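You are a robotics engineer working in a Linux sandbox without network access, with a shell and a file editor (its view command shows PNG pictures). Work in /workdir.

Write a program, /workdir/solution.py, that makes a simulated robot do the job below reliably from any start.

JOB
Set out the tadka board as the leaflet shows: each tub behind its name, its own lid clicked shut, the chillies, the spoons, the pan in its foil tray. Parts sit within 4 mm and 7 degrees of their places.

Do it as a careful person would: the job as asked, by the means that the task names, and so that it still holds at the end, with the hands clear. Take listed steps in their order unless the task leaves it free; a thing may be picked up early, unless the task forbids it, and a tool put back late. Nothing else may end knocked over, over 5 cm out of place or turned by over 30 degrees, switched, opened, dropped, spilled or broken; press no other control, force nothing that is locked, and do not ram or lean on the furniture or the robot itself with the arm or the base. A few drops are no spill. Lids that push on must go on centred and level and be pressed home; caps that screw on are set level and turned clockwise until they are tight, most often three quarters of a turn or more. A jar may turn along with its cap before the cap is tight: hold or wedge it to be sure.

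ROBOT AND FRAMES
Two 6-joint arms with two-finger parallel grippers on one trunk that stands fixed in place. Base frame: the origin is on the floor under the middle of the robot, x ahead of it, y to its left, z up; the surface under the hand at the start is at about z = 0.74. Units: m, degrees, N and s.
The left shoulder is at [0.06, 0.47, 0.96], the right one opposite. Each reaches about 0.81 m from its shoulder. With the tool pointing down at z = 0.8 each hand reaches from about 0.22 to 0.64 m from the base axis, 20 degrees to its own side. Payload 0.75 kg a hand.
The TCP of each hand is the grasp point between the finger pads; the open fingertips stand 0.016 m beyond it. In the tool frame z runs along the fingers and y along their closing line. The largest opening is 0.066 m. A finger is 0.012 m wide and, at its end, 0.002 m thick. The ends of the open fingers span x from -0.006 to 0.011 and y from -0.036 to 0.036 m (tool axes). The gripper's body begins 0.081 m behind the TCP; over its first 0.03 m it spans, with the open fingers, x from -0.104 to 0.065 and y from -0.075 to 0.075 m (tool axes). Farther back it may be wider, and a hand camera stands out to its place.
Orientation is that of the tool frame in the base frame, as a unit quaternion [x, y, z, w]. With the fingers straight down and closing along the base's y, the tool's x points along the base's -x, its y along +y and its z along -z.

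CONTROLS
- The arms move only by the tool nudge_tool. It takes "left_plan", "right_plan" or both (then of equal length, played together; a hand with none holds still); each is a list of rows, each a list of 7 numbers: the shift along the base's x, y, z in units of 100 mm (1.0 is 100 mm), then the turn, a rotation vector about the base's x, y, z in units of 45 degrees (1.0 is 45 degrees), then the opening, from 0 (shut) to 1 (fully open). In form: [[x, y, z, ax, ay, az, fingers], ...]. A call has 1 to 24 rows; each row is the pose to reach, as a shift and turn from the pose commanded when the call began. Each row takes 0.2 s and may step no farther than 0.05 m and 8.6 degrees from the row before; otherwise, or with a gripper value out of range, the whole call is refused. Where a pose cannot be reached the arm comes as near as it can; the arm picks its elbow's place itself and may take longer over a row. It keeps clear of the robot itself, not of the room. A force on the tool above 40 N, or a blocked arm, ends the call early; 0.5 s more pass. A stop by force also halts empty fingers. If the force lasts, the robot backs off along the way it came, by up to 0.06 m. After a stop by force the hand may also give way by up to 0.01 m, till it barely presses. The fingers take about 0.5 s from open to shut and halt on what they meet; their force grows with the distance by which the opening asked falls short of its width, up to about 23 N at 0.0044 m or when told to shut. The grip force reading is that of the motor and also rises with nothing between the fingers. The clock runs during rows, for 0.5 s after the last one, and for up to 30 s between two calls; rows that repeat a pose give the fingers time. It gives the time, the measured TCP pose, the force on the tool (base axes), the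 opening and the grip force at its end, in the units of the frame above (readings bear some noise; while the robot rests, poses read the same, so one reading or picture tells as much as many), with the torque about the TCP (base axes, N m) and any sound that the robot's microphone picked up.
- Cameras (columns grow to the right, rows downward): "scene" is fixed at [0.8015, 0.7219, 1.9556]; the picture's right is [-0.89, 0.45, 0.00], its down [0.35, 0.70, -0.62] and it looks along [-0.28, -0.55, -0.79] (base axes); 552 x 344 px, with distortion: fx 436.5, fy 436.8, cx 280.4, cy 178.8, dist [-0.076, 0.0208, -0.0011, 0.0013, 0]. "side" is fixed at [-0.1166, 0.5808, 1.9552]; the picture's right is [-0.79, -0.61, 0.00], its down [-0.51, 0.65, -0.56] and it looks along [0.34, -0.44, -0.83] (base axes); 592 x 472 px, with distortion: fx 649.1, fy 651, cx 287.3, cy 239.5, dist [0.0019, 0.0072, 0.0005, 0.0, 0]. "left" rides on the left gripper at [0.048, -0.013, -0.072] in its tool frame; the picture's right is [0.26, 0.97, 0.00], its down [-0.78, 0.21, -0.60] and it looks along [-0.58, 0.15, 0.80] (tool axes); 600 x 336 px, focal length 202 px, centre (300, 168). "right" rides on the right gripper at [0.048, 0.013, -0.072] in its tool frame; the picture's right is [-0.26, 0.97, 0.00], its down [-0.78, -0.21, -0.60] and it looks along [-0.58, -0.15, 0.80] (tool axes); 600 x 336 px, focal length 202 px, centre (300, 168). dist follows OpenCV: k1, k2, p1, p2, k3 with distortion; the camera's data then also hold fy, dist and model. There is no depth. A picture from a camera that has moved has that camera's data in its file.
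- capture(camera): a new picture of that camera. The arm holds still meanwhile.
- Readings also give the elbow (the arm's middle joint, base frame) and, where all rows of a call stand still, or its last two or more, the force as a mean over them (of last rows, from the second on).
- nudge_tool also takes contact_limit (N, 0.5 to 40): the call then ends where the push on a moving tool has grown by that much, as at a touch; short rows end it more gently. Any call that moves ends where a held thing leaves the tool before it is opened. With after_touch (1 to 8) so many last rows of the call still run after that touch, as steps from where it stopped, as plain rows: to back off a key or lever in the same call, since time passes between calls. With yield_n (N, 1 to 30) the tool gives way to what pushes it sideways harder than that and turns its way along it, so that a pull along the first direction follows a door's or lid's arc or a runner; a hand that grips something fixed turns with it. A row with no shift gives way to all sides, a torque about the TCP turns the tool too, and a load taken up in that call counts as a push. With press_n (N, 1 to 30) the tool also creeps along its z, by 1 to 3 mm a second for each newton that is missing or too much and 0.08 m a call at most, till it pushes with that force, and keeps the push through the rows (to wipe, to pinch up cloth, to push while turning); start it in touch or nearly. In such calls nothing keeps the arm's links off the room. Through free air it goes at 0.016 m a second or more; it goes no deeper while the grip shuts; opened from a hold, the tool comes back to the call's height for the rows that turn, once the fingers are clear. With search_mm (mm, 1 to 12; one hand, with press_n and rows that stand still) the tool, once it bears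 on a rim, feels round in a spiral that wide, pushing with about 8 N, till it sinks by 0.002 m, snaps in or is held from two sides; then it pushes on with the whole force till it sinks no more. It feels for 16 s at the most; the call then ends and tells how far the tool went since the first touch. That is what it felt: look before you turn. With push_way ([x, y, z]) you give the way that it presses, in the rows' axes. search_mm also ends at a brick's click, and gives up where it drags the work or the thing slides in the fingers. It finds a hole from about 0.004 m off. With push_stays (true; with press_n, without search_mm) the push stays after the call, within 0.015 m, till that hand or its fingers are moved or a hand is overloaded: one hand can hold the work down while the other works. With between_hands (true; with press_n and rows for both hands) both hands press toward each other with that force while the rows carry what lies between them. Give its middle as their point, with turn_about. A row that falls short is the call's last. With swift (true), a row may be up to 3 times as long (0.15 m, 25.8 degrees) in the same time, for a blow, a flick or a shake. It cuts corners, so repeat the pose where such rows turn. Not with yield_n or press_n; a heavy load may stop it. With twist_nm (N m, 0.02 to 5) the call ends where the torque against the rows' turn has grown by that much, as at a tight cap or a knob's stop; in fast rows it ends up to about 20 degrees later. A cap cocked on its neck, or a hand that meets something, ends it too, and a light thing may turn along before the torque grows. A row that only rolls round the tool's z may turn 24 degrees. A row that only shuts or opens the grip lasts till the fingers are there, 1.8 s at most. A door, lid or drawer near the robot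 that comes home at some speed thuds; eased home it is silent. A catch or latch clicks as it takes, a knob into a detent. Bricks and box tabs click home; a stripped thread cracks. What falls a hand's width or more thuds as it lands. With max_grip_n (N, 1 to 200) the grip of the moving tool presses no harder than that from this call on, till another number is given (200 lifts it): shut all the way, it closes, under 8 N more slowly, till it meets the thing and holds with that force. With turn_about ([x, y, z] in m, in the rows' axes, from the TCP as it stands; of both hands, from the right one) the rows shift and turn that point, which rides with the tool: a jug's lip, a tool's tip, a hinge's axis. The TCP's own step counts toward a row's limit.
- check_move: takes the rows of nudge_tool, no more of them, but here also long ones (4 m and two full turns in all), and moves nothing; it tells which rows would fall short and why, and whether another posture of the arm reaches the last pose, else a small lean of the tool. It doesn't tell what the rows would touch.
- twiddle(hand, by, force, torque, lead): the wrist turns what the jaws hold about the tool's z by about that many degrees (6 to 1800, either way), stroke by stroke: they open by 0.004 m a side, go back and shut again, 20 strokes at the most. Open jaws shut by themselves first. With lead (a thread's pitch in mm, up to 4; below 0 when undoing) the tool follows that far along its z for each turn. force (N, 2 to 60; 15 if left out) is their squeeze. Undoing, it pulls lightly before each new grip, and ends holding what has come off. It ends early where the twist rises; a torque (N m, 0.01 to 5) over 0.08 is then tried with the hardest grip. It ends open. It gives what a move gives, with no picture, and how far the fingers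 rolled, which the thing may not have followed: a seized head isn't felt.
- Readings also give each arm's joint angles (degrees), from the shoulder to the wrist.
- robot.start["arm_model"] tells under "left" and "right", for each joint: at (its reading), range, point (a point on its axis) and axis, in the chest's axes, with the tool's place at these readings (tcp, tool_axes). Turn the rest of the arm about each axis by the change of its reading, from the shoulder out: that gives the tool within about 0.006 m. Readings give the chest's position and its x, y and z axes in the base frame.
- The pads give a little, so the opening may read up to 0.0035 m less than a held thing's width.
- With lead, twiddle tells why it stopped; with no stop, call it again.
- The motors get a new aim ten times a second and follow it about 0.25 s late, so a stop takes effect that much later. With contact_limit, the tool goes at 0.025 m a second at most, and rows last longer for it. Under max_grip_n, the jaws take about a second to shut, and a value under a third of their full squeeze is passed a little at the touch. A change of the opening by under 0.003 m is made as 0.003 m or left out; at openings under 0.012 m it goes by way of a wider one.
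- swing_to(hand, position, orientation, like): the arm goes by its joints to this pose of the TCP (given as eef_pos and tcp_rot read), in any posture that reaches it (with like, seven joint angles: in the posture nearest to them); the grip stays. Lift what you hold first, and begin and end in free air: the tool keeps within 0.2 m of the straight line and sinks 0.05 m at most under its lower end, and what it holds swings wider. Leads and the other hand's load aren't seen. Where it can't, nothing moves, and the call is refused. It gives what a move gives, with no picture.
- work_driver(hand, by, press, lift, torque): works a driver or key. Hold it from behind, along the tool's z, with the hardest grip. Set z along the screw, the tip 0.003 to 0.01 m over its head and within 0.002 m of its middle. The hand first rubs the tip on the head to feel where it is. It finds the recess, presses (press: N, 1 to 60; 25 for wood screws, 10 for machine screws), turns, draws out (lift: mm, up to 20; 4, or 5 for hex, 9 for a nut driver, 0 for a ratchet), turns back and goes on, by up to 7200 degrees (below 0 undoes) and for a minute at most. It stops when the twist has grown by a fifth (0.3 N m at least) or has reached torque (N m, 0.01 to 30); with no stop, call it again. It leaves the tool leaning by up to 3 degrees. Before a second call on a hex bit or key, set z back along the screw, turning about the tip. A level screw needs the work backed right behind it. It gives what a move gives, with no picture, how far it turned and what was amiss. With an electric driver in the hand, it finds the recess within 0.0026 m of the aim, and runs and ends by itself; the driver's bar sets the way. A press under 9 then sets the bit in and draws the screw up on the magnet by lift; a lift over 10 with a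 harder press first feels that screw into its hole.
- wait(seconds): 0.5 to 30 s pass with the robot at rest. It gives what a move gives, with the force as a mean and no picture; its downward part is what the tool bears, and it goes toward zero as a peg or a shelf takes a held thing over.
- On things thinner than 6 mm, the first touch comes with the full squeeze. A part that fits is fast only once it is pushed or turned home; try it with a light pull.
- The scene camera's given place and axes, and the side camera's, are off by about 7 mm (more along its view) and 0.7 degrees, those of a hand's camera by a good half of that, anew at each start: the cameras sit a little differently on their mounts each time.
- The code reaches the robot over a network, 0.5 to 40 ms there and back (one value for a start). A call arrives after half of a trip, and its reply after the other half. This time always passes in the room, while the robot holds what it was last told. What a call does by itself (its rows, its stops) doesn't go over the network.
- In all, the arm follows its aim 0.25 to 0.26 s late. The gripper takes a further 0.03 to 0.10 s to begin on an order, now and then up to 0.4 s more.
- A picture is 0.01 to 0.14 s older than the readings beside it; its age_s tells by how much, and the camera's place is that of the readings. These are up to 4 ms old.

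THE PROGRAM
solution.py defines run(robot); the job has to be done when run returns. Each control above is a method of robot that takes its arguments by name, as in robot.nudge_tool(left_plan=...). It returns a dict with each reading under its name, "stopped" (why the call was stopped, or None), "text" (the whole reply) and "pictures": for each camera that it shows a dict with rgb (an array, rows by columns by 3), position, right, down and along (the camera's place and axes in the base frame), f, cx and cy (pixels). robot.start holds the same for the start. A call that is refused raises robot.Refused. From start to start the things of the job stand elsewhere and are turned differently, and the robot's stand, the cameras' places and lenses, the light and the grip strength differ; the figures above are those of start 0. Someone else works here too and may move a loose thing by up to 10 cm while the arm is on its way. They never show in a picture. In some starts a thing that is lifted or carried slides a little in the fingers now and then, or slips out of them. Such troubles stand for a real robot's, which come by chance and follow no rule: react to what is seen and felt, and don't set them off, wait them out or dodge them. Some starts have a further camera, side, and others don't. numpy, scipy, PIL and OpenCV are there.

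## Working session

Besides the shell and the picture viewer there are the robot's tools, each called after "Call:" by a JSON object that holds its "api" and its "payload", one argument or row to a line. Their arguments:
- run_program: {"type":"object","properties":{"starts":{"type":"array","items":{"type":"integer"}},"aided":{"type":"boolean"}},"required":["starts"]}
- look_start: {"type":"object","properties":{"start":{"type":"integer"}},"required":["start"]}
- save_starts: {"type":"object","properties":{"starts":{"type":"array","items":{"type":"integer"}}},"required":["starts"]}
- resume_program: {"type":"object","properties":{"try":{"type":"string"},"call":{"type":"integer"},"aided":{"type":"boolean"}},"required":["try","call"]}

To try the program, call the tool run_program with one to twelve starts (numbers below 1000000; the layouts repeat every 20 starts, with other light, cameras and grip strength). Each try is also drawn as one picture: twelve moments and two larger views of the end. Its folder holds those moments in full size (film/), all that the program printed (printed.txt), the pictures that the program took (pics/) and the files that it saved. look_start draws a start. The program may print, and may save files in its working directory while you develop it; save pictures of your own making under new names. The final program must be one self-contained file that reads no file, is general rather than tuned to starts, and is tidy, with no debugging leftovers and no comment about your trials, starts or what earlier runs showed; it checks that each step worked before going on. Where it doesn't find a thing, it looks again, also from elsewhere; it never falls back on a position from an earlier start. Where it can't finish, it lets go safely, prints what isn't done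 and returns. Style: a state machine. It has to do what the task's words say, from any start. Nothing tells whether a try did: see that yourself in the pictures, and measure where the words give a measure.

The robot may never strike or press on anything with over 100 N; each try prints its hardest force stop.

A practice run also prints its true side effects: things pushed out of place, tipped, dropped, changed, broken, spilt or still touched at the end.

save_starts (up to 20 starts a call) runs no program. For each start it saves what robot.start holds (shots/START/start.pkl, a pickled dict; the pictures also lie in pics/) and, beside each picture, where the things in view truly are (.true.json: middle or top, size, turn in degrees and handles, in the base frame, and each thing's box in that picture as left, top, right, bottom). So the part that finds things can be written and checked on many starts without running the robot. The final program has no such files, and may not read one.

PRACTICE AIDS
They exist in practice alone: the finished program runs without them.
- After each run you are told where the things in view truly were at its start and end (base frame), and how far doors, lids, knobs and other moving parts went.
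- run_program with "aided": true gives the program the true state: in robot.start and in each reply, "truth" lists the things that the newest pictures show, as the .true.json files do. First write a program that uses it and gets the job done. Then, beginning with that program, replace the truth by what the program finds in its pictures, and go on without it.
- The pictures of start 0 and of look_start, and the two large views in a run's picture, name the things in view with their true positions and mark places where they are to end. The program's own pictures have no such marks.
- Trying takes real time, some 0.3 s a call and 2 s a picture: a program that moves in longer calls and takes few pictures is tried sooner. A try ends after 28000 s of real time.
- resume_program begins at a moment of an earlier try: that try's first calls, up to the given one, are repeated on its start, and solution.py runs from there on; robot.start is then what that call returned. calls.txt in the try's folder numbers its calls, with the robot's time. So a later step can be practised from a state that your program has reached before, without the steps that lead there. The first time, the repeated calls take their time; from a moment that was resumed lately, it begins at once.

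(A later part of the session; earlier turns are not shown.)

```bash
cd /workdir && cat > src/45_scene.py <<'E'


class Scene:
    """What is known of the table: the board, the parts in the leaflet's order, and what they came on."""

    def __init__(self, calibration):
        self.calibration = calibration
        self.board, self.holder = Board("tadka board"), Holder("spoon holder")
        self.mats = [Mat("mat of the tubs"), Mat("mat of the pan")]
        self.tubs = [Tub(colour) for colour in WELLS]
        self.lids = [Lid(tub) for tub in self.tubs]
        self.chillies = [Chilli(f"{side} chilli", x) for side, x in zip(("left", "middle", "right"), GROOVES)]
        self.spoons = [Spoon("large spoon", SLOTS[0], 129.7, 20.7, 15.0),
                       Spoon("medium spoon", SLOTS[1], 117.6, 14.4, 10.3),
                       Spoon("small spoon", SLOTS[2], 106.2, 9.0, 6.0)]
        self.foil = Foil()
        self.pan = Pan(self.foil)
        self.steps = [self.tubs, self.lids, self.chillies, self.spoons, [self.foil], [self.pan]]
        self.parts = [self.pan, self.foil, *self.tubs, *self.lids, *self.chillies, *self.spoons]
        self.keep_out = []

    def loose_solids(self, *but):
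        return [solid for thing in (*self.parts, self.holder) if thing not in but for solid in thing.solids()]

    def obstacles(self, *but):
        return self.loose_solids(*but) + self.board.solids()[2:] + self.keep_out

    def supports(self):
        table = Solid(pose((0.5, 0, 0)), (1.0, 2.0, TABLE))
        return [table, *self.board.solids()[:1], *(solid for mat in self.mats for solid in mat.solids())]

    def blinds(self, thing):
        """What may hide the thing from a camera."""
        return self.loose_solids(thing) + self.board.solids()[::2]

    def on_board(self, place):
        return self.board.solids()[0].distance(place[:3, 3] * (1, 1, 0) + UP * (BOARD_TOP - 0.01)) < 0

    def board_moved(self, place):
        for part in self.parts:
            if part.place is not None and self.board.place is not None and self.on_board(part.place):
                part.place = place @ inverse(self.board.place) @ part.place
        self.board.place = place

    def watch_board(self, view):
        """Learns what the view tells of the board and the arm; tells whether it showed the board."""
        calibration, board, solids = self.calibration, self.board, self.loose_solids()
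        view.camera, fit = calibration.camera(view.hand, view.q), None
        if board.place is not None:
            doubt = 2 * calibration.doubt(view.hand, view.q) + spread(1 * DEG, 4 * MM)
            fit = fit_outline([view], board.shape, board.place, doubt, view.eye, 30, solids, 3)
            if fit.seen < (60 if fit.share > 0.8 else 120 if fit.share > 0.65 else 200):
                return False
        if fit is None or fit.share <= 0.65:
            fit = find(board, [view], [], TABLE_AREA if fit is None else area_round(board.centre, 0.14))
            if fit is None or fit.seen < 200:
                return False
            calibration.loosen_board(0.1, fit.place)
        calibration.learn(view, fit)
        view.camera = calibration.camera(view.hand, view.q)
        self.board_moved(calibration.board)
        return True

    def note(self, thing, place, views):
        """Records a fitted place; a tub's turn comes from its label, a standing spoon's from its holder."""
        if isinstance(thing, Tub):
            read, doubt = thing.read_label(place, views, self.blinds(thing))
            if thing.place is None or doubt < max(thing.doubt, 5 * DEG):
                place, thing.doubt = read, doubt
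        elif isinstance(thing, Spoon) and clearance(place[:3, 3], self.holder.solids()) < 5 * MM:
            place = spun(place, wrap(2 * (yaw_of(self.holder.place) - yaw_of(place))) / 2, place[:3, 3])
        thing.place = place

    def search(self, thing, views, area):
        solids = self.board.solids() if thing is self.holder else self.blinds(thing)
        fit = find(thing, views, solids, area)
        if fit is not None:
            self.note(thing, fit.place, views)

    def search_all(self, views):
        """Finds whatever is missing."""
        for part in self.parts:
            if part.place is None:
                self.search(part, views, TABLE_AREA)
        standing = [spoon for spoon in self.spoons if spoon.place is not None and tilt_of(spoon.place) < 20 * DEG]
        for thing, load in ((self.holder, standing), (self.mats[0], self.tubs + self.lids),
                            (self.mats[1], [self.pan, self.foil, *self.chillies, *standing])):
            centres = [part.centre for part in load if part.place is not None and not self.on_board(part.place)]
            if thing.place is None and centres:
                self.search(thing, views, area_round(np.mean(centres, 0), 0.06))

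    def fence_off(self):
        """Keeps the hands out of the space behind the work, where the leaflet leans."""
        back = max(apply(thing.place, thing.points)[:, 0].max()
                   for thing in (self.board, *self.parts) if thing.place is not None)
        self.keep_out = [Solid(pose((back + 0.11, 0, TABLE - 0.02), rot_y(18 * DEG)), (0.1, 0.55, 0.45))]

    def refit(self, thing, views):
        """Fits the thing near its known place, level or else askew; tells whether it is there."""
        solids = self.blinds(thing)
        leeway = thing.leeway.copy()
        if self.on_board(thing.place):
            leeway[5, 5] = (0.6 * MM) ** 2
        fit = fit_thing(thing, thing.place, views, solids, 20, leeway)
        if fit.share < 0.7:
            askew = fit_thing(thing, thing.place, views, solids, 20, leeway + spread([0.15, 0.15, 0], 5 * MM))
            fit = askew if askew.merit > 1.4 * fit.merit else fit
        if not thing.accepts(fit):
            return False
        self.note(thing, fit.place, views)
        return True

    def check_neighbours(self, part, view):
        """Brings the things round a part up to date; those plainly not where they were count as lost."""
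        level = spread([0, 0, 4 * DEG], [4 * MM, 4 * MM, 0])
        for thing in (self.holder, *self.parts):
            if thing is part or thing.place is None or self.on_board(thing.place):
                continue
            if norm(thing.centre - part.centre) < thing.reach + 0.08:
                whole = len(thing.shape(apply(inverse(thing.place), view.eye)))
                fit = fit_thing(thing, thing.place, [view], self.blinds(thing), 14, np.minimum(level, thing.leeway))
                if thing.accepts(fit) and fit.seen > 0.5 * whole:
                    thing.place = fit.place
                elif fit.seen > 0.7 * whole and fit.share < 0.3:
                    thing.lose()
E
cat > src/50_plan.py <<'E'


# ----------------------------------------------------------------------------------------------
# Planning: which hand takes a thing by which grasp, and along which way it goes.
# ----------------------------------------------------------------------------------------------
STANDOFF = 0.05
LEAST_SLACK = 7 * DEG


def room_at(tools, points, needs, solids):
    """For each tool pose, the least spare room between these points of the tool and the solids."""
    world = points @ np.swapaxes(tools[:, :3, :3], 1, 2) + tools[:, None, :3, 3]
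    low, high = world.min((0, 1)), world.max((0, 1))
    near = [solid for solid in solids
            if norm(np.clip(solid.place[:3, 3], low, high) - solid.place[:3, 3]) < norm(solid.size) + 0.03]
    return (clearance(world, near) - needs).min(1)


def freedom(arm, tools):
    """From 0 (not at all) to 1, how freely the arm reaches these poses and those just above and behind."""
    stages = np.array([tools, backed(tools, STANDOFF), raised(tools, 0.06)])
    least = slack(arm.joints(stages)).min(0)
    return np.minimum(1, least / (25 * DEG)) * (least > LEAST_SLACK) * (tools[..., 2, 2] < -0.35)


def ease(arm, tools, gape, supports, obstacles, wanted=True):
    """From 0 (impossible) to 1, how easily the arm takes or leaves something at each of these poses."""
    scores = freedom(arm, tools) * wanted
    able = np.flatnonzero(scores)
    if len(able):
        tools, gripper = tools[able], gripper_points(gape)
        room = np.min([room_at(stage, *gripper, obstacles) for stage in (tools, backed(tools, 0.02), raised(tools, 0.03))]
                      + [room_at(backed(tools, STANDOFF), *gripper_points(FULL_OPENING), obstacles)], 0)
        clear = (room > 0) & (room_at(tools, *gripper, supports) > 0)
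        scores[able] *= clear * np.minimum(1, 0.3 + room / (10 * MM))
    return scores


def route(arm, start, target, solids, width, load=()):
    """The corners of the lowest clear way to the target, or None. load: points that the tool carries."""
    points, needs = gripper_points(width)
    points, needs = np.vstack([points, *load]), np.r_[needs, np.full(len(load), 2 * MM)]
    for height in min(start[2, 3], target[2, 3]) + np.arange(0, 0.25, 0.01):
        first, last = (raised(tool, max(0.0, height - tool[2, 3])) for tool in (start, target))
        middle = between(arm.hand, first, last, 0.5)
        outward = unit((middle[:3, 3] - shoulder(arm.hand)) * (1, 1, 0))
        for detour in [[]] + [[shifted(middle, outward * step)] for step in (0.05, -0.05, 0.1, -0.1, 0.16, -0.16)]:
            corners = [start, first, *detour, last, target]
            if arm.can_follow(steps_along(arm.hand, corners, 0.03)):
                level = np.array([first, *steps_along(arm.hand, corners[1:-1], 0.02)])
                if room_at(level, points, needs, solids).min() > 7 * MM:
                    return [corner for before, corner in zip(corners, corners[1:])
                            if norm(twist_between(before, corner)) > 2 * MM] or [target]
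                break
    return None


def viewpoint(point, heading, lean, distance):
    """The tool's pose from which the camera sees the point just below the fingertips."""
    rotation = tool_rotation(heading, lean)
    return pose(point - rotation @ (CAMERA + distance * rot_y(-22 * DEG) @ UP), rotation)


@dataclass
class Plan:
    """One transfer. `target` lies in the board's frame; unless `final`, the part is taken anew from there."""
    arm: Arm
    grasp: np.ndarray
    origin: np.ndarray
    target: np.ndarray
    final: bool


class Planner:
    """Finds the easiest way for a part to its goal, by way of another place if one grasp won't do."""
    GOOD = 0.25

    def __init__(self, scene, arms, part):
        self.scene, self.arms, self.part = scene, arms, part
        self.tools = np.array([grasp.tool for grasp in part.grasps])
        self.liking = np.exp([-grasp.cost for grasp in part.grasps])
        self.supports, self.obstacles = scene.supports(), scene.obstacles(part, part.base)

    def eases(self, place, wanted=(True, True)):
        return np.array([ease(arm, place @ self.tools, self.part.gape, self.supports, self.obstacles, want)
                         for arm, want in zip(self.arms, wanted)])

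    def joined(self, first, second):
        return np.minimum(first, second) ** 0.7 * np.maximum(first, second) ** 0.3 * self.liking

    def turns_of(self, place, count):
        return [spun(place, k * 2 * math.pi / count, apply(place, self.part.middle)) for k in range(count)]

    def goals(self):
        goal = self.scene.board.place @ self.part.goal
        return self.turns_of(goal, 8) if self.part.any_yaw else [goal]

    def stations(self):
        """Places where the part could be set down to take it anew."""
        part = self.part
        if isinstance(part, RoundPart):
            return self.turns_of(part.place, 12)[1:] + (self.turns_of(self.goals()[0], 12) if not part.any_yaw else [])
        rest = min(part.rests, key=lambda rest: norm(rest.attitude[2, :3] - part.place[2, :3]))
        if rest.hidden > 0:
            return []
        places = [pose(apply(mat.place, (x, y, 9 * MM))) @ rest.attitude for mat in self.scene.mats
                  if mat.place is not None for x in np.arange(-2, 3) * 0.045 for y in np.arange(-2, 3) * 0.03]
        return [place for spot in places if clearance(apply(spot, part.middle), self.obstacles) > 0.03
                for place in self.turns_of(spot, 12) if self.has_room(place)]

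    def has_room(self, place):
        points = apply(place, self.part.load)
        under = points * (1, 1, 0) + UP * (MAT_TOP - 1 * MM)
        return clearance(points, self.obstacles).min() > 12 * MM and clearance(under, self.supports[2:]).max() < 0

    def options(self):
        """Triples of the ease of each arm's grasps, the target, and whether that is the goal."""
        here = self.eases(self.part.place)
        liked = here * self.liking
        wanted = liked > 0.5 * liked.max() if self.part.any_yaw else here > 0
        options = [(self.joined(here, self.eases(goal, wanted)), goal, True) for goal in self.goals()]
        if max(scores.max() for scores, _, _ in options) < self.GOOD:
            ends = np.max([self.eases(goal) for goal in self.goals()], 0)
            for station in self.stations():
                there = self.eases(station, (here > 0) | (ends > 0))
                options.append((0.5 * np.minimum(self.joined(here, there), self.joined(there, ends).max()), station, False))
        return options

    def plan(self):
        options, part = self.options(), self.part
        scores = np.array([option[0] for option in options])
        for flat in np.argsort(-scores, axis=None)[:30]:
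            option, hand, grasp = np.unravel_index(flat, scores.shape)
            arm, tool, (_, target, final) = self.arms[hand], self.tools[grasp], options[option]
            if scores.flat[flat] > 0 and route(arm, part.place @ tool, target @ tool, self.supports + self.obstacles,
                                               part.girth, apply(inverse(tool), part.load)):
                to_board = inverse(self.scene.board.place)
                return Plan(arm, tool, to_board @ part.place, to_board @ target, final)
        return None
E
python3 - <<'E'
def sub(p,*pairs):
    p='/workdir/'+p; s=open(p).read()
    for a,b in pairs:
        assert a in s,(p,a); s=s.replace(a,b)
    open(p,'w').write(s)
sub('src/24_gripper.py',('FINGER_EDGES =','CAMERA = np.array([0.048, 0.0, -0.072])\nFINGER_EDGES ='))
sub('src/26_things.py',("        self.done = False\n","        self.load = self.points[::1 + len(self.points) // 70]\n        self.done = False\n"))
E
cat > dev/p1.py <<'E'
from util import *
class FakeRobot:
    def __init__(s,st): s.start=st
def world(s):
    st=shot(s); cal=Calibration(st); tr=shot_truth(s); cal.loosen_board(0,board_truth(tr)); sc=Scene(cal); sc.board.place=cal.board
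    arms=[Arm(FakeRobot(st),h,cal) for h in SIDES]; ch=list(sc.chillies)
    for t in tr:
        n=t['name']; w=n.split()
        th=ch.pop(0) if 'chilli' in n else next((p for p in sc.parts if p.name==n or (p.name.split()[0]==w[0] and p.name.split()[-1]==w[-1]) or (p.name=='pan' and 'pan' in n)),None)
        if th: th.place=truth_pose(t)
    sc.fence_off(); return sc,arms
def fractions(sc,arms,board):
    out=[]
    for p in sc.parts:
        if p.place is None or p.any_yaw: continue
        a=arms[int(p.centre[1]<0)]; T=np.array([g.tool for g in p.grasps]); W=np.exp([-g.cost for g in p.grasps]); out.append(freedom(a,board@p.goal@T)@W/W.sum())
    return np.array(out)
if __name__=='__main__':
  for s in range(20):
    sc,arms=world(s); b=sc.board.place; f=fractions(sc,arms,b); front=min(p.place[0,3]-p.body[0].half[0] for p in sc.parts if p.place is not None)
    print(s,b[:2,3].round(3),round(yaw_of(b)/DEG),f'front {front:.2f} min {f.min():.2f} geo {np.exp(np.log(f+.01).mean()):.2f}',f)
  sc,arms=world(0)
  for x in (.36,.39,.42,.45,.48,.51): print(x,' '.join(f"{fractions(sc,arms,pose((x,y,BOARD_TOP),rot_z(-90*DEG))).min():.2f}" for y in (-.08,-.05,-.02,0.01,.04,.07)))
E
cd dev && python3 p1.py
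```

```text
0 [ 0.44 -0.03] -92 front 0.27 min 0.08 geo 0.38 [0.86 0.16 0.42 0.47 0.68 0.67 0.74 0.41 0.24 0.08 0.77 0.47 0.08]
1 [0.48 0.03] -87 front 0.32 min 0.01 geo 0.28 [0.94 0.01 0.06 0.1  0.29 0.35 0.61 0.47 0.35 0.19 0.86 0.67 0.35]
2 [0.53 0.03] -90 front 0.32 min 0.00 geo 0.13 [0.82 0.   0.03 0.05 0.17 0.2  0.51 0.28 0.18 0.07 0.62 0.28 0.  ]
3 [0.54 0.01] -90 front 0.32 min 0.00 geo 0.10 [0.75 0.   0.02 0.04 0.15 0.19 0.49 0.2  0.09 0.02 0.4  0.11 0.  ]
4 [ 0.48 -0.02] -88 front 0.27 min 0.00 geo 0.20 [0.8  0.04 0.15 0.24 0.52 0.57 0.72 0.29 0.16 0.02 0.65 0.26 0.  ]
5 [0.41 0.02] -88 front 0.28 min 0.10 geo 0.55 [0.99 0.1  0.3  0.36 0.61 0.59 0.73 0.7  0.58 0.43 0.9  0.91 0.74]
6 [ 0.57 -0.02] 176 front 0.38 min 0.00 geo 0.03 [0.   0.21 0.48 0.05 0.15 0.   0.02 0.   0.   0.   0.   0.   0.  ]
7 [0.44 0.03] -89 front 0.26 min 0.05 geo 0.45 [0.98 0.05 0.19 0.22 0.52 0.5  0.7  0.57 0.52 0.33 0.88 0.86 0.64]
8 [ 0.48 -0.02] -90 front 0.28 min 0.00 geo 0.22 [0.83 0.05 0.18 0.25 0.54 0.56 0.72 0.3  0.18 0.04 0.66 0.31 0.  ]
9 [ 0.51 -0.03] -88 front 0.33 min 0.00 geo 0.11 [0.7  0.03 0.1  0.18 0.43 0.51 0.69 0.18 0.07 0.   0.37 0.   0.  ]
10 [ 0.58 -0.08] -94 front 0.38 min 0.00 geo 0.04 [0.26 0.   0.03 0.09 0.23 0.36 0.59 0.   0.   0.   0.   0.   0.  ]
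11 [ 0.46 -0.07] -90 front 0.26 min 0.00 geo 0.17 [0.7  0.22 0.46 0.56 0.71 0.72 0.75 0.2  0.07 0.   0.47 0.   0.  ]
12 [0.53 0.03] -94 front 0.36 min 0.00 geo 0.13 [0.78 0.   0.03 0.04 0.18 0.17 0.49 0.22 0.15 0.08 0.52 0.24 0.02]
13 [0.46 0.02] -93 front 0.28 min 0.04 geo 0.36 [0.94 0.04 0.17 0.18 0.49 0.45 0.68 0.44 0.35 0.21 0.8  0.68 0.39]
14 [0.44 0.03] -2 front 0.27 min 0.00 geo 0.12 [0.1  0.   0.   0.05 0.   0.24 0.08 0.68 0.7  0.62 0.33 0.28 0.13]
15 [0.51 0.03] -86 front 0.28 min 0.00 geo 0.19 [0.87 0.   0.03 0.05 0.19 0.24 0.54 0.4  0.25 0.09 0.77 0.5  0.14]
16 [0.47 0.03] -89 front 0.26 min 0.02 geo 0.34 [0.96 0.02 0.1  0.13 0.39 0.39 0.64 0.52 0.42 0.26 0.85 0.76 0.51]
17 [ 0.48 -0.03] -93 front 0.32 min 0.00 geo 0.20 [0.76 0.07 0.21 0.27 0.56 0.56 0.72 0.25 0.1  0.02 0.54 0.19 0.  ]
18 [ 0.51 -0.03] -92 front 0.27 min 0.00 geo 0.11 [0.72 0.03 0.12 0.17 0.44 0.48 0.69 0.18 0.07 0.   0.35 0.   0.  ]
19 [ 0.43 -0.08] -92 front 0.28 min 0.00 geo 0.23 [0.73 0.37 0.59 0.65 0.74 0.73 0.74 0.25 0.08 0.   0.54 0.08 0.  ]
0.36 0.08 0.24 0.42 0.27 0.17 0.10
0.39 0.00 0.16 0.28 0.18 0.11 0.05
0.42 0.00 0.05 0.18 0.11 0.06 0.03
0.45 0.00 0.00 0.11 0.06 0.03 0.01
0.48 0.00 0.00 0.00 0.03 0.01 0.00
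0.51 0.00 0.00 0.00 0.00 0.00 0.00
```

```bash
cd /workdir/dev && cat > p2.py <<'E'
from p1 import *
st=shot(0); m=st['arm_model']['left']
print([ (j['range']) for j in (m['joints'] if 'joints' in m else m)] )
sc,arms=world(0)
for x,y in((.45,-.05),(.465,-.05)):
    b=pose((x,y,BOARD_TOP),rot_z(-90*DEG)); p=sc.spoons[2]
    for g in p.grasps[:11]:
        t=b@p.goal@g.tool; print(x,round(180-tilt_of(t)/DEG),(arms[0].joints(t)/DEG).round(),(arms[0].joints(raised(t,.05))/DEG).round()) 
    break
E
python3 p2.py
```

```text
Traceback (most recent call last):
  File "/workdir/dev/p2.py", line 3, in <module>
    print([ (j['range']) for j in (m['joints'] if 'joints' in m else m)] )
             ~^^^^^^^^^
TypeError: string indices must be integers, not 'str'
```

```bash
cd /workdir/dev && sed -i '2,3d' p2.py && sed -i '1a m=shot(0)["arm_model"]["left"]; print({k:(v if not isinstance(v,list) else [j.get("range") if isinstance(j,dict) else j for j in v]) for k,v in m.items() if k in("range","joints")} or m)' p2.py && python3 p2.py
```

```text
{'range': [[-175.0, 175.0], [-104.0, 70.0], [0.0, 0.0], [2.0, 178.0], [-175.0, 175.0], [-105.0, 126.0], [-175.0, 175.0]]}
0.45 30 [-51.  75.   0.  24.  75. -53.] [-51.  70.  -2.  23.  79. -51.]
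0.45 37 [-52.  76.   6.  30.  71. -57.] [-52.  71.   4.  29.  75. -54.]
0.45 45 [-54.  78.  11.  39.  66. -62.] [-54.  73.  10.  37.  70. -59.]
0.45 55 [-56.  68.  36.  57.  54. -82.] [-56.  64.  35.  54.  57. -76.]
0.45 65 [-57.  68.  43.  74.  53. -97.] [-57.  62.  44.  71.  54. -92.]
0.45 30 [-51.  73.  -0.  23.  76. -52.] [-51.  69.  -3.  23.  80. -51.]
0.45 37 [-52.  75.   5.  30.  72. -56.] [-52.  70.   3.  29.  76. -54.]
0.45 45 [-54.  76.  11.  38.  67. -61.] [-54.  72.   9.  37.  71. -58.]
0.45 55 [-56.  67.  36.  56.  55. -80.] [-56.  63.  34.  53.  58. -75.]
0.45 65 [-57.  66.  43.  73.  53. -96.] [-57.  61.  44.  70.  54. -91.]
0.45 80 [ -59.   70.   46.   95.   58. -115.] [ -59.   64.   49.   93.   57. -111.]
```

```bash
cd /workdir && python3 - <<'E'
def sub(p,*pairs):
    p='/workdir/'+p; s=open(p).read()
    for a,b in pairs:
        assert a in s,(p,a); s=s.replace(a,b)
    open(p,'w').write(s)
sub('src/10_geometry.py',('''JOINT_RANGE = np.array([[-170, -100, 20, -150, 13, -170], [170, 69, 170, 150, 123, 170]]) * DEG
''','''JOINT_RANGE = np.array([[-170, -100, 20, -160, 13, -172], [170, 69.7, 170, 160, 125, 172]]) * DEG
SLACK_WEIGHTS = np.array([[2, 2, 1, 1, 1, 1.5], [2, 4, 2, 1, 2, 1.5]])
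'''),('''    return np.minimum(joints - JOINT_RANGE[0], JOINT_RANGE[1] - joints).min(-1)''',
'''    return np.minimum((joints - JOINT_RANGE[0]) * SLACK_WEIGHTS[0], (JOINT_RANGE[1] - joints) * SLACK_WEIGHTS[1]).min(-1)'''))
sub('src/10_geometry.py',('import enum\n','import collections\nimport enum\n'))
sub('src/30_arm.py',('''            stopped = self.reply["stopped"] or ("out of reach" if "out of reach" in self.reply["text"] else None)
            if stopped:
                self.servo.lose_track(self.q)
                return stopped
        return None
''','''            self.check_reply()

    def check_reply(self):
        if self.reply["stopped"] or "out of reach" in self.reply["text"]:
            self.servo.lose_track(self.q)
            raise Setback(f"the {self.hand} arm was stopped: {self.reply['stopped'] or 'out of reach'}")
'''),('''"""Plays the aims in as many calls as they need; tells why they were stopped, if they were."""''','''"""Plays the aims in as many calls as they need."""'''),
('''        stopped = self.send(aims, **options)
        if free and not stopped:
''','''        self.send(aims, **options)
        if free:
'''),('''np.abs(self.q - before).max())
        return stopped
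''','''np.abs(self.q - before).max())
'''),('return self.send(','self.send('),
('''class Arm:
''','''class Setback(Exception):
    """A step has not worked."""


class Arm:
'''))
open('/workdir/src/30_arm.py','a').write('''

def move_together(arms, paths):
    """Takes both tools along their paths in step."""
    aims = [arm.aims_along(path)[0] for arm, path in zip(arms, paths)]
    for first in range(0, len(aims[0]), 24):
        batches = [some[first:first + 24] for some in aims]
        reply = arms[0].robot.nudge_tool(**{arm.hand + "_plan": arm.rows(batch) for arm, batch in zip(arms, batches)})
        for arm, batch in zip(arms, batches):
            arm.read(reply)
            arm.servo.aim = batch[-1]
        if reply["stopped"]:
            for arm in arms:
                arm.servo.lose_track(arm.q)
            return
''')
E
cat > src/55_drag.py <<'E'


class BoardPlanner:
    """Finds where the board is best worked on, and how both hands slide it there."""
    SQUARE = rot_z(-math.pi / 2)
    RIM = np.vstack([Outline().rectangle(-0.145, 0.145, -0.13, 0.13, -0.022, 0.012).points, *Board.clouds])

    def __init__(self, scene, arms):
        self.scene, self.arms = scene, arms
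        self.supports = [scene.supports()[0], *scene.supports()[2:]]
        self.obstacles = scene.loose_solids() + scene.keep_out
        feet = [apply(thing.place, thing.clouds[0]) for thing in (scene.board, *scene.mats, *scene.parts)
                if thing.place is not None]
        self.front = np.vstack(feet)[:, 0].min() - 0.03

    def handiness(self, board):
        """The mean share of its grasps by which a part can be brought to its goal on the board."""
        shares = []
        for part in self.scene.parts:
            if part.place is not None and not part.any_yaw:
                arm = min(self.arms, key=lambda arm: norm(part.centre - shoulder(arm.hand)))
                shares.append(freedom(arm, board @ part.goal @ part.tools) @ part.liking / part.liking.sum())
        return math.exp(np.mean(np.log(np.array(shares or [1.0]) + 0.005)))

    def room(self, places):
        return room_at(np.array(places), self.RIM, 0.0, self.obstacles + self.supports[1:])

    def way_to(self, target):
        """The board's poses on a clear way to the target, turning where there is most room, or None."""
        start = self.scene.board.place
        pivots = target[:3, 3] + [(x, y, 0) for x in (0.0, 0.03) for y in np.arange(-15, 16) * 4 * MM]
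        turning = np.min([self.room([pose(pivot, blend(start, target, share)[:3, :3]) for pivot in pivots])
                          for share in np.linspace(0, 1, 13)], 0)
        pivot = pivots[turning.argmax()]
        for corners in ([start, target], [start, pose(pivot, start[:3, :3]), pose(pivot, target[:3, :3]), target]):
            way = [start]
            for first, second in zip(corners, corners[1:]):
                twist = twist_between(first, second)
                count = math.ceil(max(norm(twist[3:]) / (7 * MM), norm(twist[:3]) / (2.5 * DEG)))
                way += [blend(first, second, (k + 1) / count) for k in range(count)]
            room = self.room(way)
            if room.min() > min(room[0], 0.0) - 4 * MM:
                return way
        return None

    def way(self):
        """The way to a clearly handier place, or None if there is none."""
        start = self.scene.board.place
        places = [pose((x, y, BOARD_TOP), rotation) for rotation in (self.SQUARE, start[:3, :3])
                  for x in self.front + 0.13 + np.arange(8) * 0.02 for y in np.arange(-12, 9) * 0.01
                  if x > 0.36]
        places = [place for place, room in zip(places, self.room(places)) if room > 3 * MM]
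        scores = [self.handiness(place) for place in places]
        least = 1.25 * self.handiness(start)
        for k in np.argsort(scores)[::-1]:
            way = self.way_to(places[k]) if scores[k] > least else None
            if way:
                return way
        return None

    def grips(self, way):
        """A grasp for each hand, and the part of the way that they can go; None if there are none."""
        board, chosen = self.scene.board, []
        marks = sorted({*range(0, len(way), 4), len(way) - 1})
        for arm in self.arms:
            scores = [np.ones(len(board.tools))]
            for mark in marks:
                rail = board.body[2].placed(way[mark])
                scores.append(np.minimum(scores[-1], ease(arm, way[mark] @ board.tools, board.gape, self.supports,
                                                          self.obstacles + [rail], scores[-1] > 0)))
            chosen.append(np.array(scores[1:]) * board.liking)
        points = gripper_points(board.gape)[0][::3]
        for reached in range(len(marks) - 1, 0, -1):
            scores = np.minimum.outer(chosen[0][reached], chosen[1][reached])
            for flat in np.argsort(-scores, axis=None)[:np.count_nonzero(scores)]:
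                left, right = (board.tools[k] for k in np.unravel_index(flat, scores.shape))
                gaps = apply(left, points)[:, None] - apply(right, points)
                if norm(left[:3, 3] - right[:3, 3]) > 0.18 and np.linalg.norm(gaps, axis=-1).min() > 0.06:
                    return (left, right), way[:marks[reached] + 1]
        return None
E
cat > src/60_job.py <<'E'


# ----------------------------------------------------------------------------------------------
# The job, as a state machine.
# ----------------------------------------------------------------------------------------------
class State(enum.Enum):
    SURVEY = "look over the table, calibrate the arms and find the things"
    BRING_BOARD = "slide the board to where both hands reach it well"
    CHOOSE = "take up the next part of the leaflet"
    FIND = "look for a part that is not where it was thought to be"
    PLAN = "choose the hand, the grasp and the way"
    APPROACH = "go over the part and look at it from close by"
    GRASP = "take the part"
    CARRY = "bring it over its place"
    SET_DOWN = "lower it into its place and let go"
    PRESS = "press a lid till it clicks"
    CHECK = "see that the part sits where it should"
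    INSPECT = "look the whole board over"
    RECOVER = "come to a safe stand after a setback"
    FINISH = "take the hands away and report"
    END = "nothing more"


# Places of the right tool (x, y, z, heading, lean) that between them show its half of the table.
LOOKOUTS = ((0.37, -0.11, 1.00, 20, 10), (0.43, -0.09, 0.94, 80, 15), (0.41, -0.15, 0.93, -20, 30),
            (0.47, -0.11, 0.93, 45, 25), (0.31, -0.33, 0.97, 0, 5), (0.42, -0.33, 0.96, 0, 15),
            (0.54, -0.33, 0.96, 0, 20), (0.51, -0.43, 0.96, 80, 15), (0.51, -0.27, 0.96, -70, 15),
            (0.55, -0.31, 0.96, 140, 5))
PARKED = (0.30, -0.40, 1.05, -20, 0)
PRESS_FORCES = (10, 16, 22, 28, 34)
NUDGES = np.array([(0, 0), (0, 1.2), (0, -1.2), (0, 2.4), (0, -2.4), (1.6, 0), (-1.6, 0), (0, 3.6), (0, -3.6)]) * MM
MOST_TRIES = 9


def mirrored(hand, x, y, z, heading, lean):
    side = -SIDES[hand]
    return pose((x, side * y, z), tool_rotation(side * heading * DEG, lean * DEG))


class Job:
    def __init__(self, robot):
        self.robot = robot
        self.calibration = Calibration(robot.start)
        self.arms = [Arm(robot, hand, self.calibration) for hand in SIDES]
        self.scene = Scene(self.calibration)
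        self.part = self.plan = self.held = None
        self.tries = collections.Counter()

    def run(self):
        state = State.SURVEY
        while state is not State.END:
            try:
                state = getattr(self, state.name.lower())()
            except (Setback, self.robot.Refused) as setback:
                print(f"Setback on trying to {state.value} ({self.part.name if self.part else 'board'}): {setback}")
                self.tries[State.RECOVER] += 1
                stuck = state is State.FINISH or self.tries[State.RECOVER] > 60
                state = State.END if stuck and state is State.FINISH else State.FINISH if stuck else State.RECOVER

    # Moving and looking -----------------------------------------------------------------------
    def way(self, arm, target, extra=()):
        carried = [] if self.held is None else [self.part]
        load = apply(self.held, self.part.load) if carried else ()
        solids = self.scene.supports() + self.scene.obstacles(*carried) + list(extra)
        return route(arm, arm.tool, target, solids, max(arm.width, arm.opening), load)

    def travel(self, arm, target, extra=()):
        way = self.way(arm, target, extra)
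        if way is None:
            raise Setback("there is no clear way")
        arm.move(*way, stride=0.035 if self.held is None else 0.025)

    def park(self, *arms):
        for arm in arms:
            target = mirrored(arm.hand, *PARKED)
            if norm(arm.tool[:3, 3] - target[:3, 3]) > 0.03:
                self.travel(arm, target)

    def take_turn(self, arm):
        """Gives the table to this arm, with its fingers open."""
        self.park(*(other for other in self.arms if other is not arm))
        arm.opening = FULL_OPENING

    def look(self, arm):
        view = arm.view(arm.picture(), arm.q)
        self.scene.watch_board(view)
        return view

    def look_at(self, point, heading, distance=0.2, leans=(20, 35, 5)):
        """A view of the point from as near this heading as the nearer hand can have it: a list of one or none."""
        arm = min(self.arms, key=lambda arm: norm(point - shoulder(arm.hand))) if self.plan is None else self.plan.arm
        self.take_turn(arm)
        for turn, lean in itertools.product((0, 20, -20, 40, -40, 60, -60), leans):
            tool = viewpoint(point, heading + turn * DEG, lean * DEG, distance)
            if slack(arm.joints(tool)) > 12 * DEG and self.way(arm, tool):
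                self.travel(arm, tool)
                return [self.look(arm)]
        return []

    def tour(self):
        """Views of the whole table, each time from somewhat other places."""
        self.tries[State.SURVEY] += 1
        offset = 0.03 * min(1, self.tries[State.SURVEY] - 1) * bearings(2.4 * self.tries[State.SURVEY])
        views = []
        for arm in sorted(self.arms, key=lambda arm: -norm(arm.tool[:3, 3] - mirrored(arm.hand, *PARKED)[:3, 3])):
            self.take_turn(arm)
            shots = []
            for lookout in LOOKOUTS:
                tool = shifted(mirrored(arm.hand, *lookout), offset)
                while slack(arm.joints(tool)) < 10 * DEG and tool[0, 3] > 0.3:
                    tool = shifted(tool, 0.01 * unit((shoulder(arm.hand) - tool[:3, 3]) * (1, 1, 0)))
                if self.way(arm, tool):
                    self.travel(arm, tool)
                    shots.append((arm.picture(), arm.q))
            if self.tries[State.SURVEY] == 1:
                arm.calibrate_mount([picture for picture, _ in shots])
            for shot in shots:
                views.append(arm.view(*shot))
                self.scene.watch_board(views[-1])
        for view in views:
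            view.camera = self.calibration.camera(view.hand, view.q)
        return views

    # Holding a part ---------------------------------------------------------------------------
    def holds(self):
        arm, girth = self.plan.arm, self.part.girth
        return arm.opening == 0 and max(0.4 * girth, girth - 6 * MM) < arm.width < girth + 5 * MM

    def tool_for(self, height, nudge=(0.0, 0.0)):
        """The tool's pose with the held part this high over its target."""
        if not self.holds():
            raise Setback("it has slipped out")
        return self.scene.board.place @ shifted(self.plan.target, (*nudge, height)) @ inverse(self.held)

    def see_held(self):
        """Looks how the part lies in the fingers now."""
        arm, part = self.plan.arm, self.part
        part.place = arm.tool @ self.held
        view = self.look(arm)
        tool = arm.tool
        axes = np.kron(np.eye(2), tool[:3, :3])
        leeway = axes @ spread(np.array([1.2, 4, 1.2]) * DEG, np.array([3, 0.6, 3]) * MM) @ axes.T
        fit = fit_outline([view], part.shape, tool @ self.taken, leeway, apply(tool, FINGERTIP), 20, tries=3)
        if fit.share > 0.6 and fit.seen > 12:
            place = fit.place
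            if isinstance(part, Tub):
                read, doubt = part.read_label(place, [view], [])
                place = read if doubt < 4 * DEG else place
            self.held = inverse(tool) @ place

    def lower(self, nudge):
        """Lowers the part till it is in or stands on something; gives its height over its target."""
        arm, part = self.plan.arm, self.part
        height = part.socket + 4 * MM
        reached = arm.tool[2, 3] - self.tool_for(0)[2, 3]
        while height > part.drop:
            step = 5 * MM if height > part.socket - 8 * MM else 1.0
            step, before = min(step, height - part.drop), reached
            height -= step
            arm.move(self.tool_for(height, nudge), stride=0.008, free=False)
            reached = arm.tool[2, 3] - self.tool_for(0)[2, 3]
            if step > 3 * MM and before - reached < 0.35 * step:
                break
        return reached

    def let_go(self, arm, gape):
        arm.set_opening(gape, rows=2)
        self.held = None
        self.calibration.loosen_board(0.5 * MM)
        arm.move(backed(arm.tool, 0.015), backed(arm.tool, STANDOFF), stride=0.02)

    # The states -------------------------------------------------------------------------------
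    def survey(self):
        views = self.tour()
        if self.scene.board.place is None:
            return State.SURVEY if self.tries[State.SURVEY] < 3 else State.FINISH
        self.scene.search_all(views)
        self.scene.fence_off()
        return State.CHOOSE

    def bring_board(self):
        self.tries[State.BRING_BOARD] += 1
        board, planner = self.scene.board, BoardPlanner(self.scene, self.arms)
        way = planner.way()
        grips = way and planner.grips(way)
        if not grips:
            self.tries[State.BRING_BOARD] = MOST_TRIES
            return State.CHOOSE
        grasps, way = grips
        self.take_turn(self.arms[0])
        for arm, grasp in zip(self.arms, grasps):
            arm.opening = FULL_OPENING
            self.travel(arm, backed(board.place @ grasp, STANDOFF))
            self.look(arm)
        if norm(twist_between(way[0], board.place)[3:]) > 8 * MM:
            return State.CHOOSE
        for arm, grasp in zip(self.arms, grasps):
            arm.set_opening(board.gape)
            arm.move(board.place @ grasp, stride=0.015, free=False)
            if not arm.settle(board.place @ grasp, 2.5 * MM, 3 * MM, tries=1):
                raise Setback("the fingers did not get round its wall")
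        for arm in self.arms:
            arm.set_opening(0.0, rows=2, max_grip_n=30)
            if arm.width < 3 * MM:
                raise Setback("the fingers missed its wall")
        grasps = [inverse(way[0]) @ arm.tool for arm in self.arms]
        move_together(self.arms, [np.array(way[1:]) @ grasp for grasp in grasps])
        for arm in self.arms:
            arm.relax()
        felt = blend(*(arm.tool @ inverse(grasp) for arm, grasp in zip(self.arms, grasps)), 0.5)
        self.calibration.loosen_board(8 * MM, felt)
        self.scene.board_moved(self.calibration.board)
        for arm in self.arms:
            arm.set_opening(board.gape, rows=2)
        for arm in self.arms:
            self.let_go(arm, board.gape)
            arm.set_opening(FULL_OPENING)
            self.look(arm)
        self.park(*self.arms[1:])
        self.look_at(board.place[:3, 3] + (0, 0.02, 0), -50 * DEG, 0.26)
        return State.CHOOSE

    def open_parts(self):
        """The parts of the leaflet's first unfinished step that can still be done."""
        for step in self.scene.steps:
            parts = [part for part in step if not part.done and self.tries[part] < MOST_TRIES
                     and (part.base is None or part.base.done)]
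            if parts:
                return parts
        return []

    def choose(self):
        self.plan = self.part = None
        for thing in (*self.scene.parts, self.scene.holder):
            if thing.place is None and self.tries[thing, State.FIND] < 3:
                self.part = thing
                return State.FIND
        if self.tries[State.BRING_BOARD] < 5 and not any(part.done for part in self.scene.parts):
            return State.BRING_BOARD
        parts = self.open_parts()
        if not parts:
            return State.INSPECT
        self.part = min(parts, key=lambda part: self.tries[part, State.PLAN])
        if self.part.place is None:
            self.tries[self.part] = MOST_TRIES
            return State.CHOOSE
        return State.PLAN

    def find(self):
        thing = self.part
        self.tries[thing, State.FIND] += 1
        if thing.last_seen is not None:
            views, area = [], area_round(thing.last_seen, 0.15)
            for heading in (0, 70, -70):
                views += self.look_at(thing.last_seen, heading * DEG, 0.27)
            self.scene.search(thing, views, area)
            thing.last_seen = None
        else:
            self.scene.search_all(self.tour())
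        if thing.place is not None:
            self.tries[thing, State.FIND] = 0
        return State.CHOOSE

    def plan_(self):
        pass
E
echo
```

```text
(no output)
```

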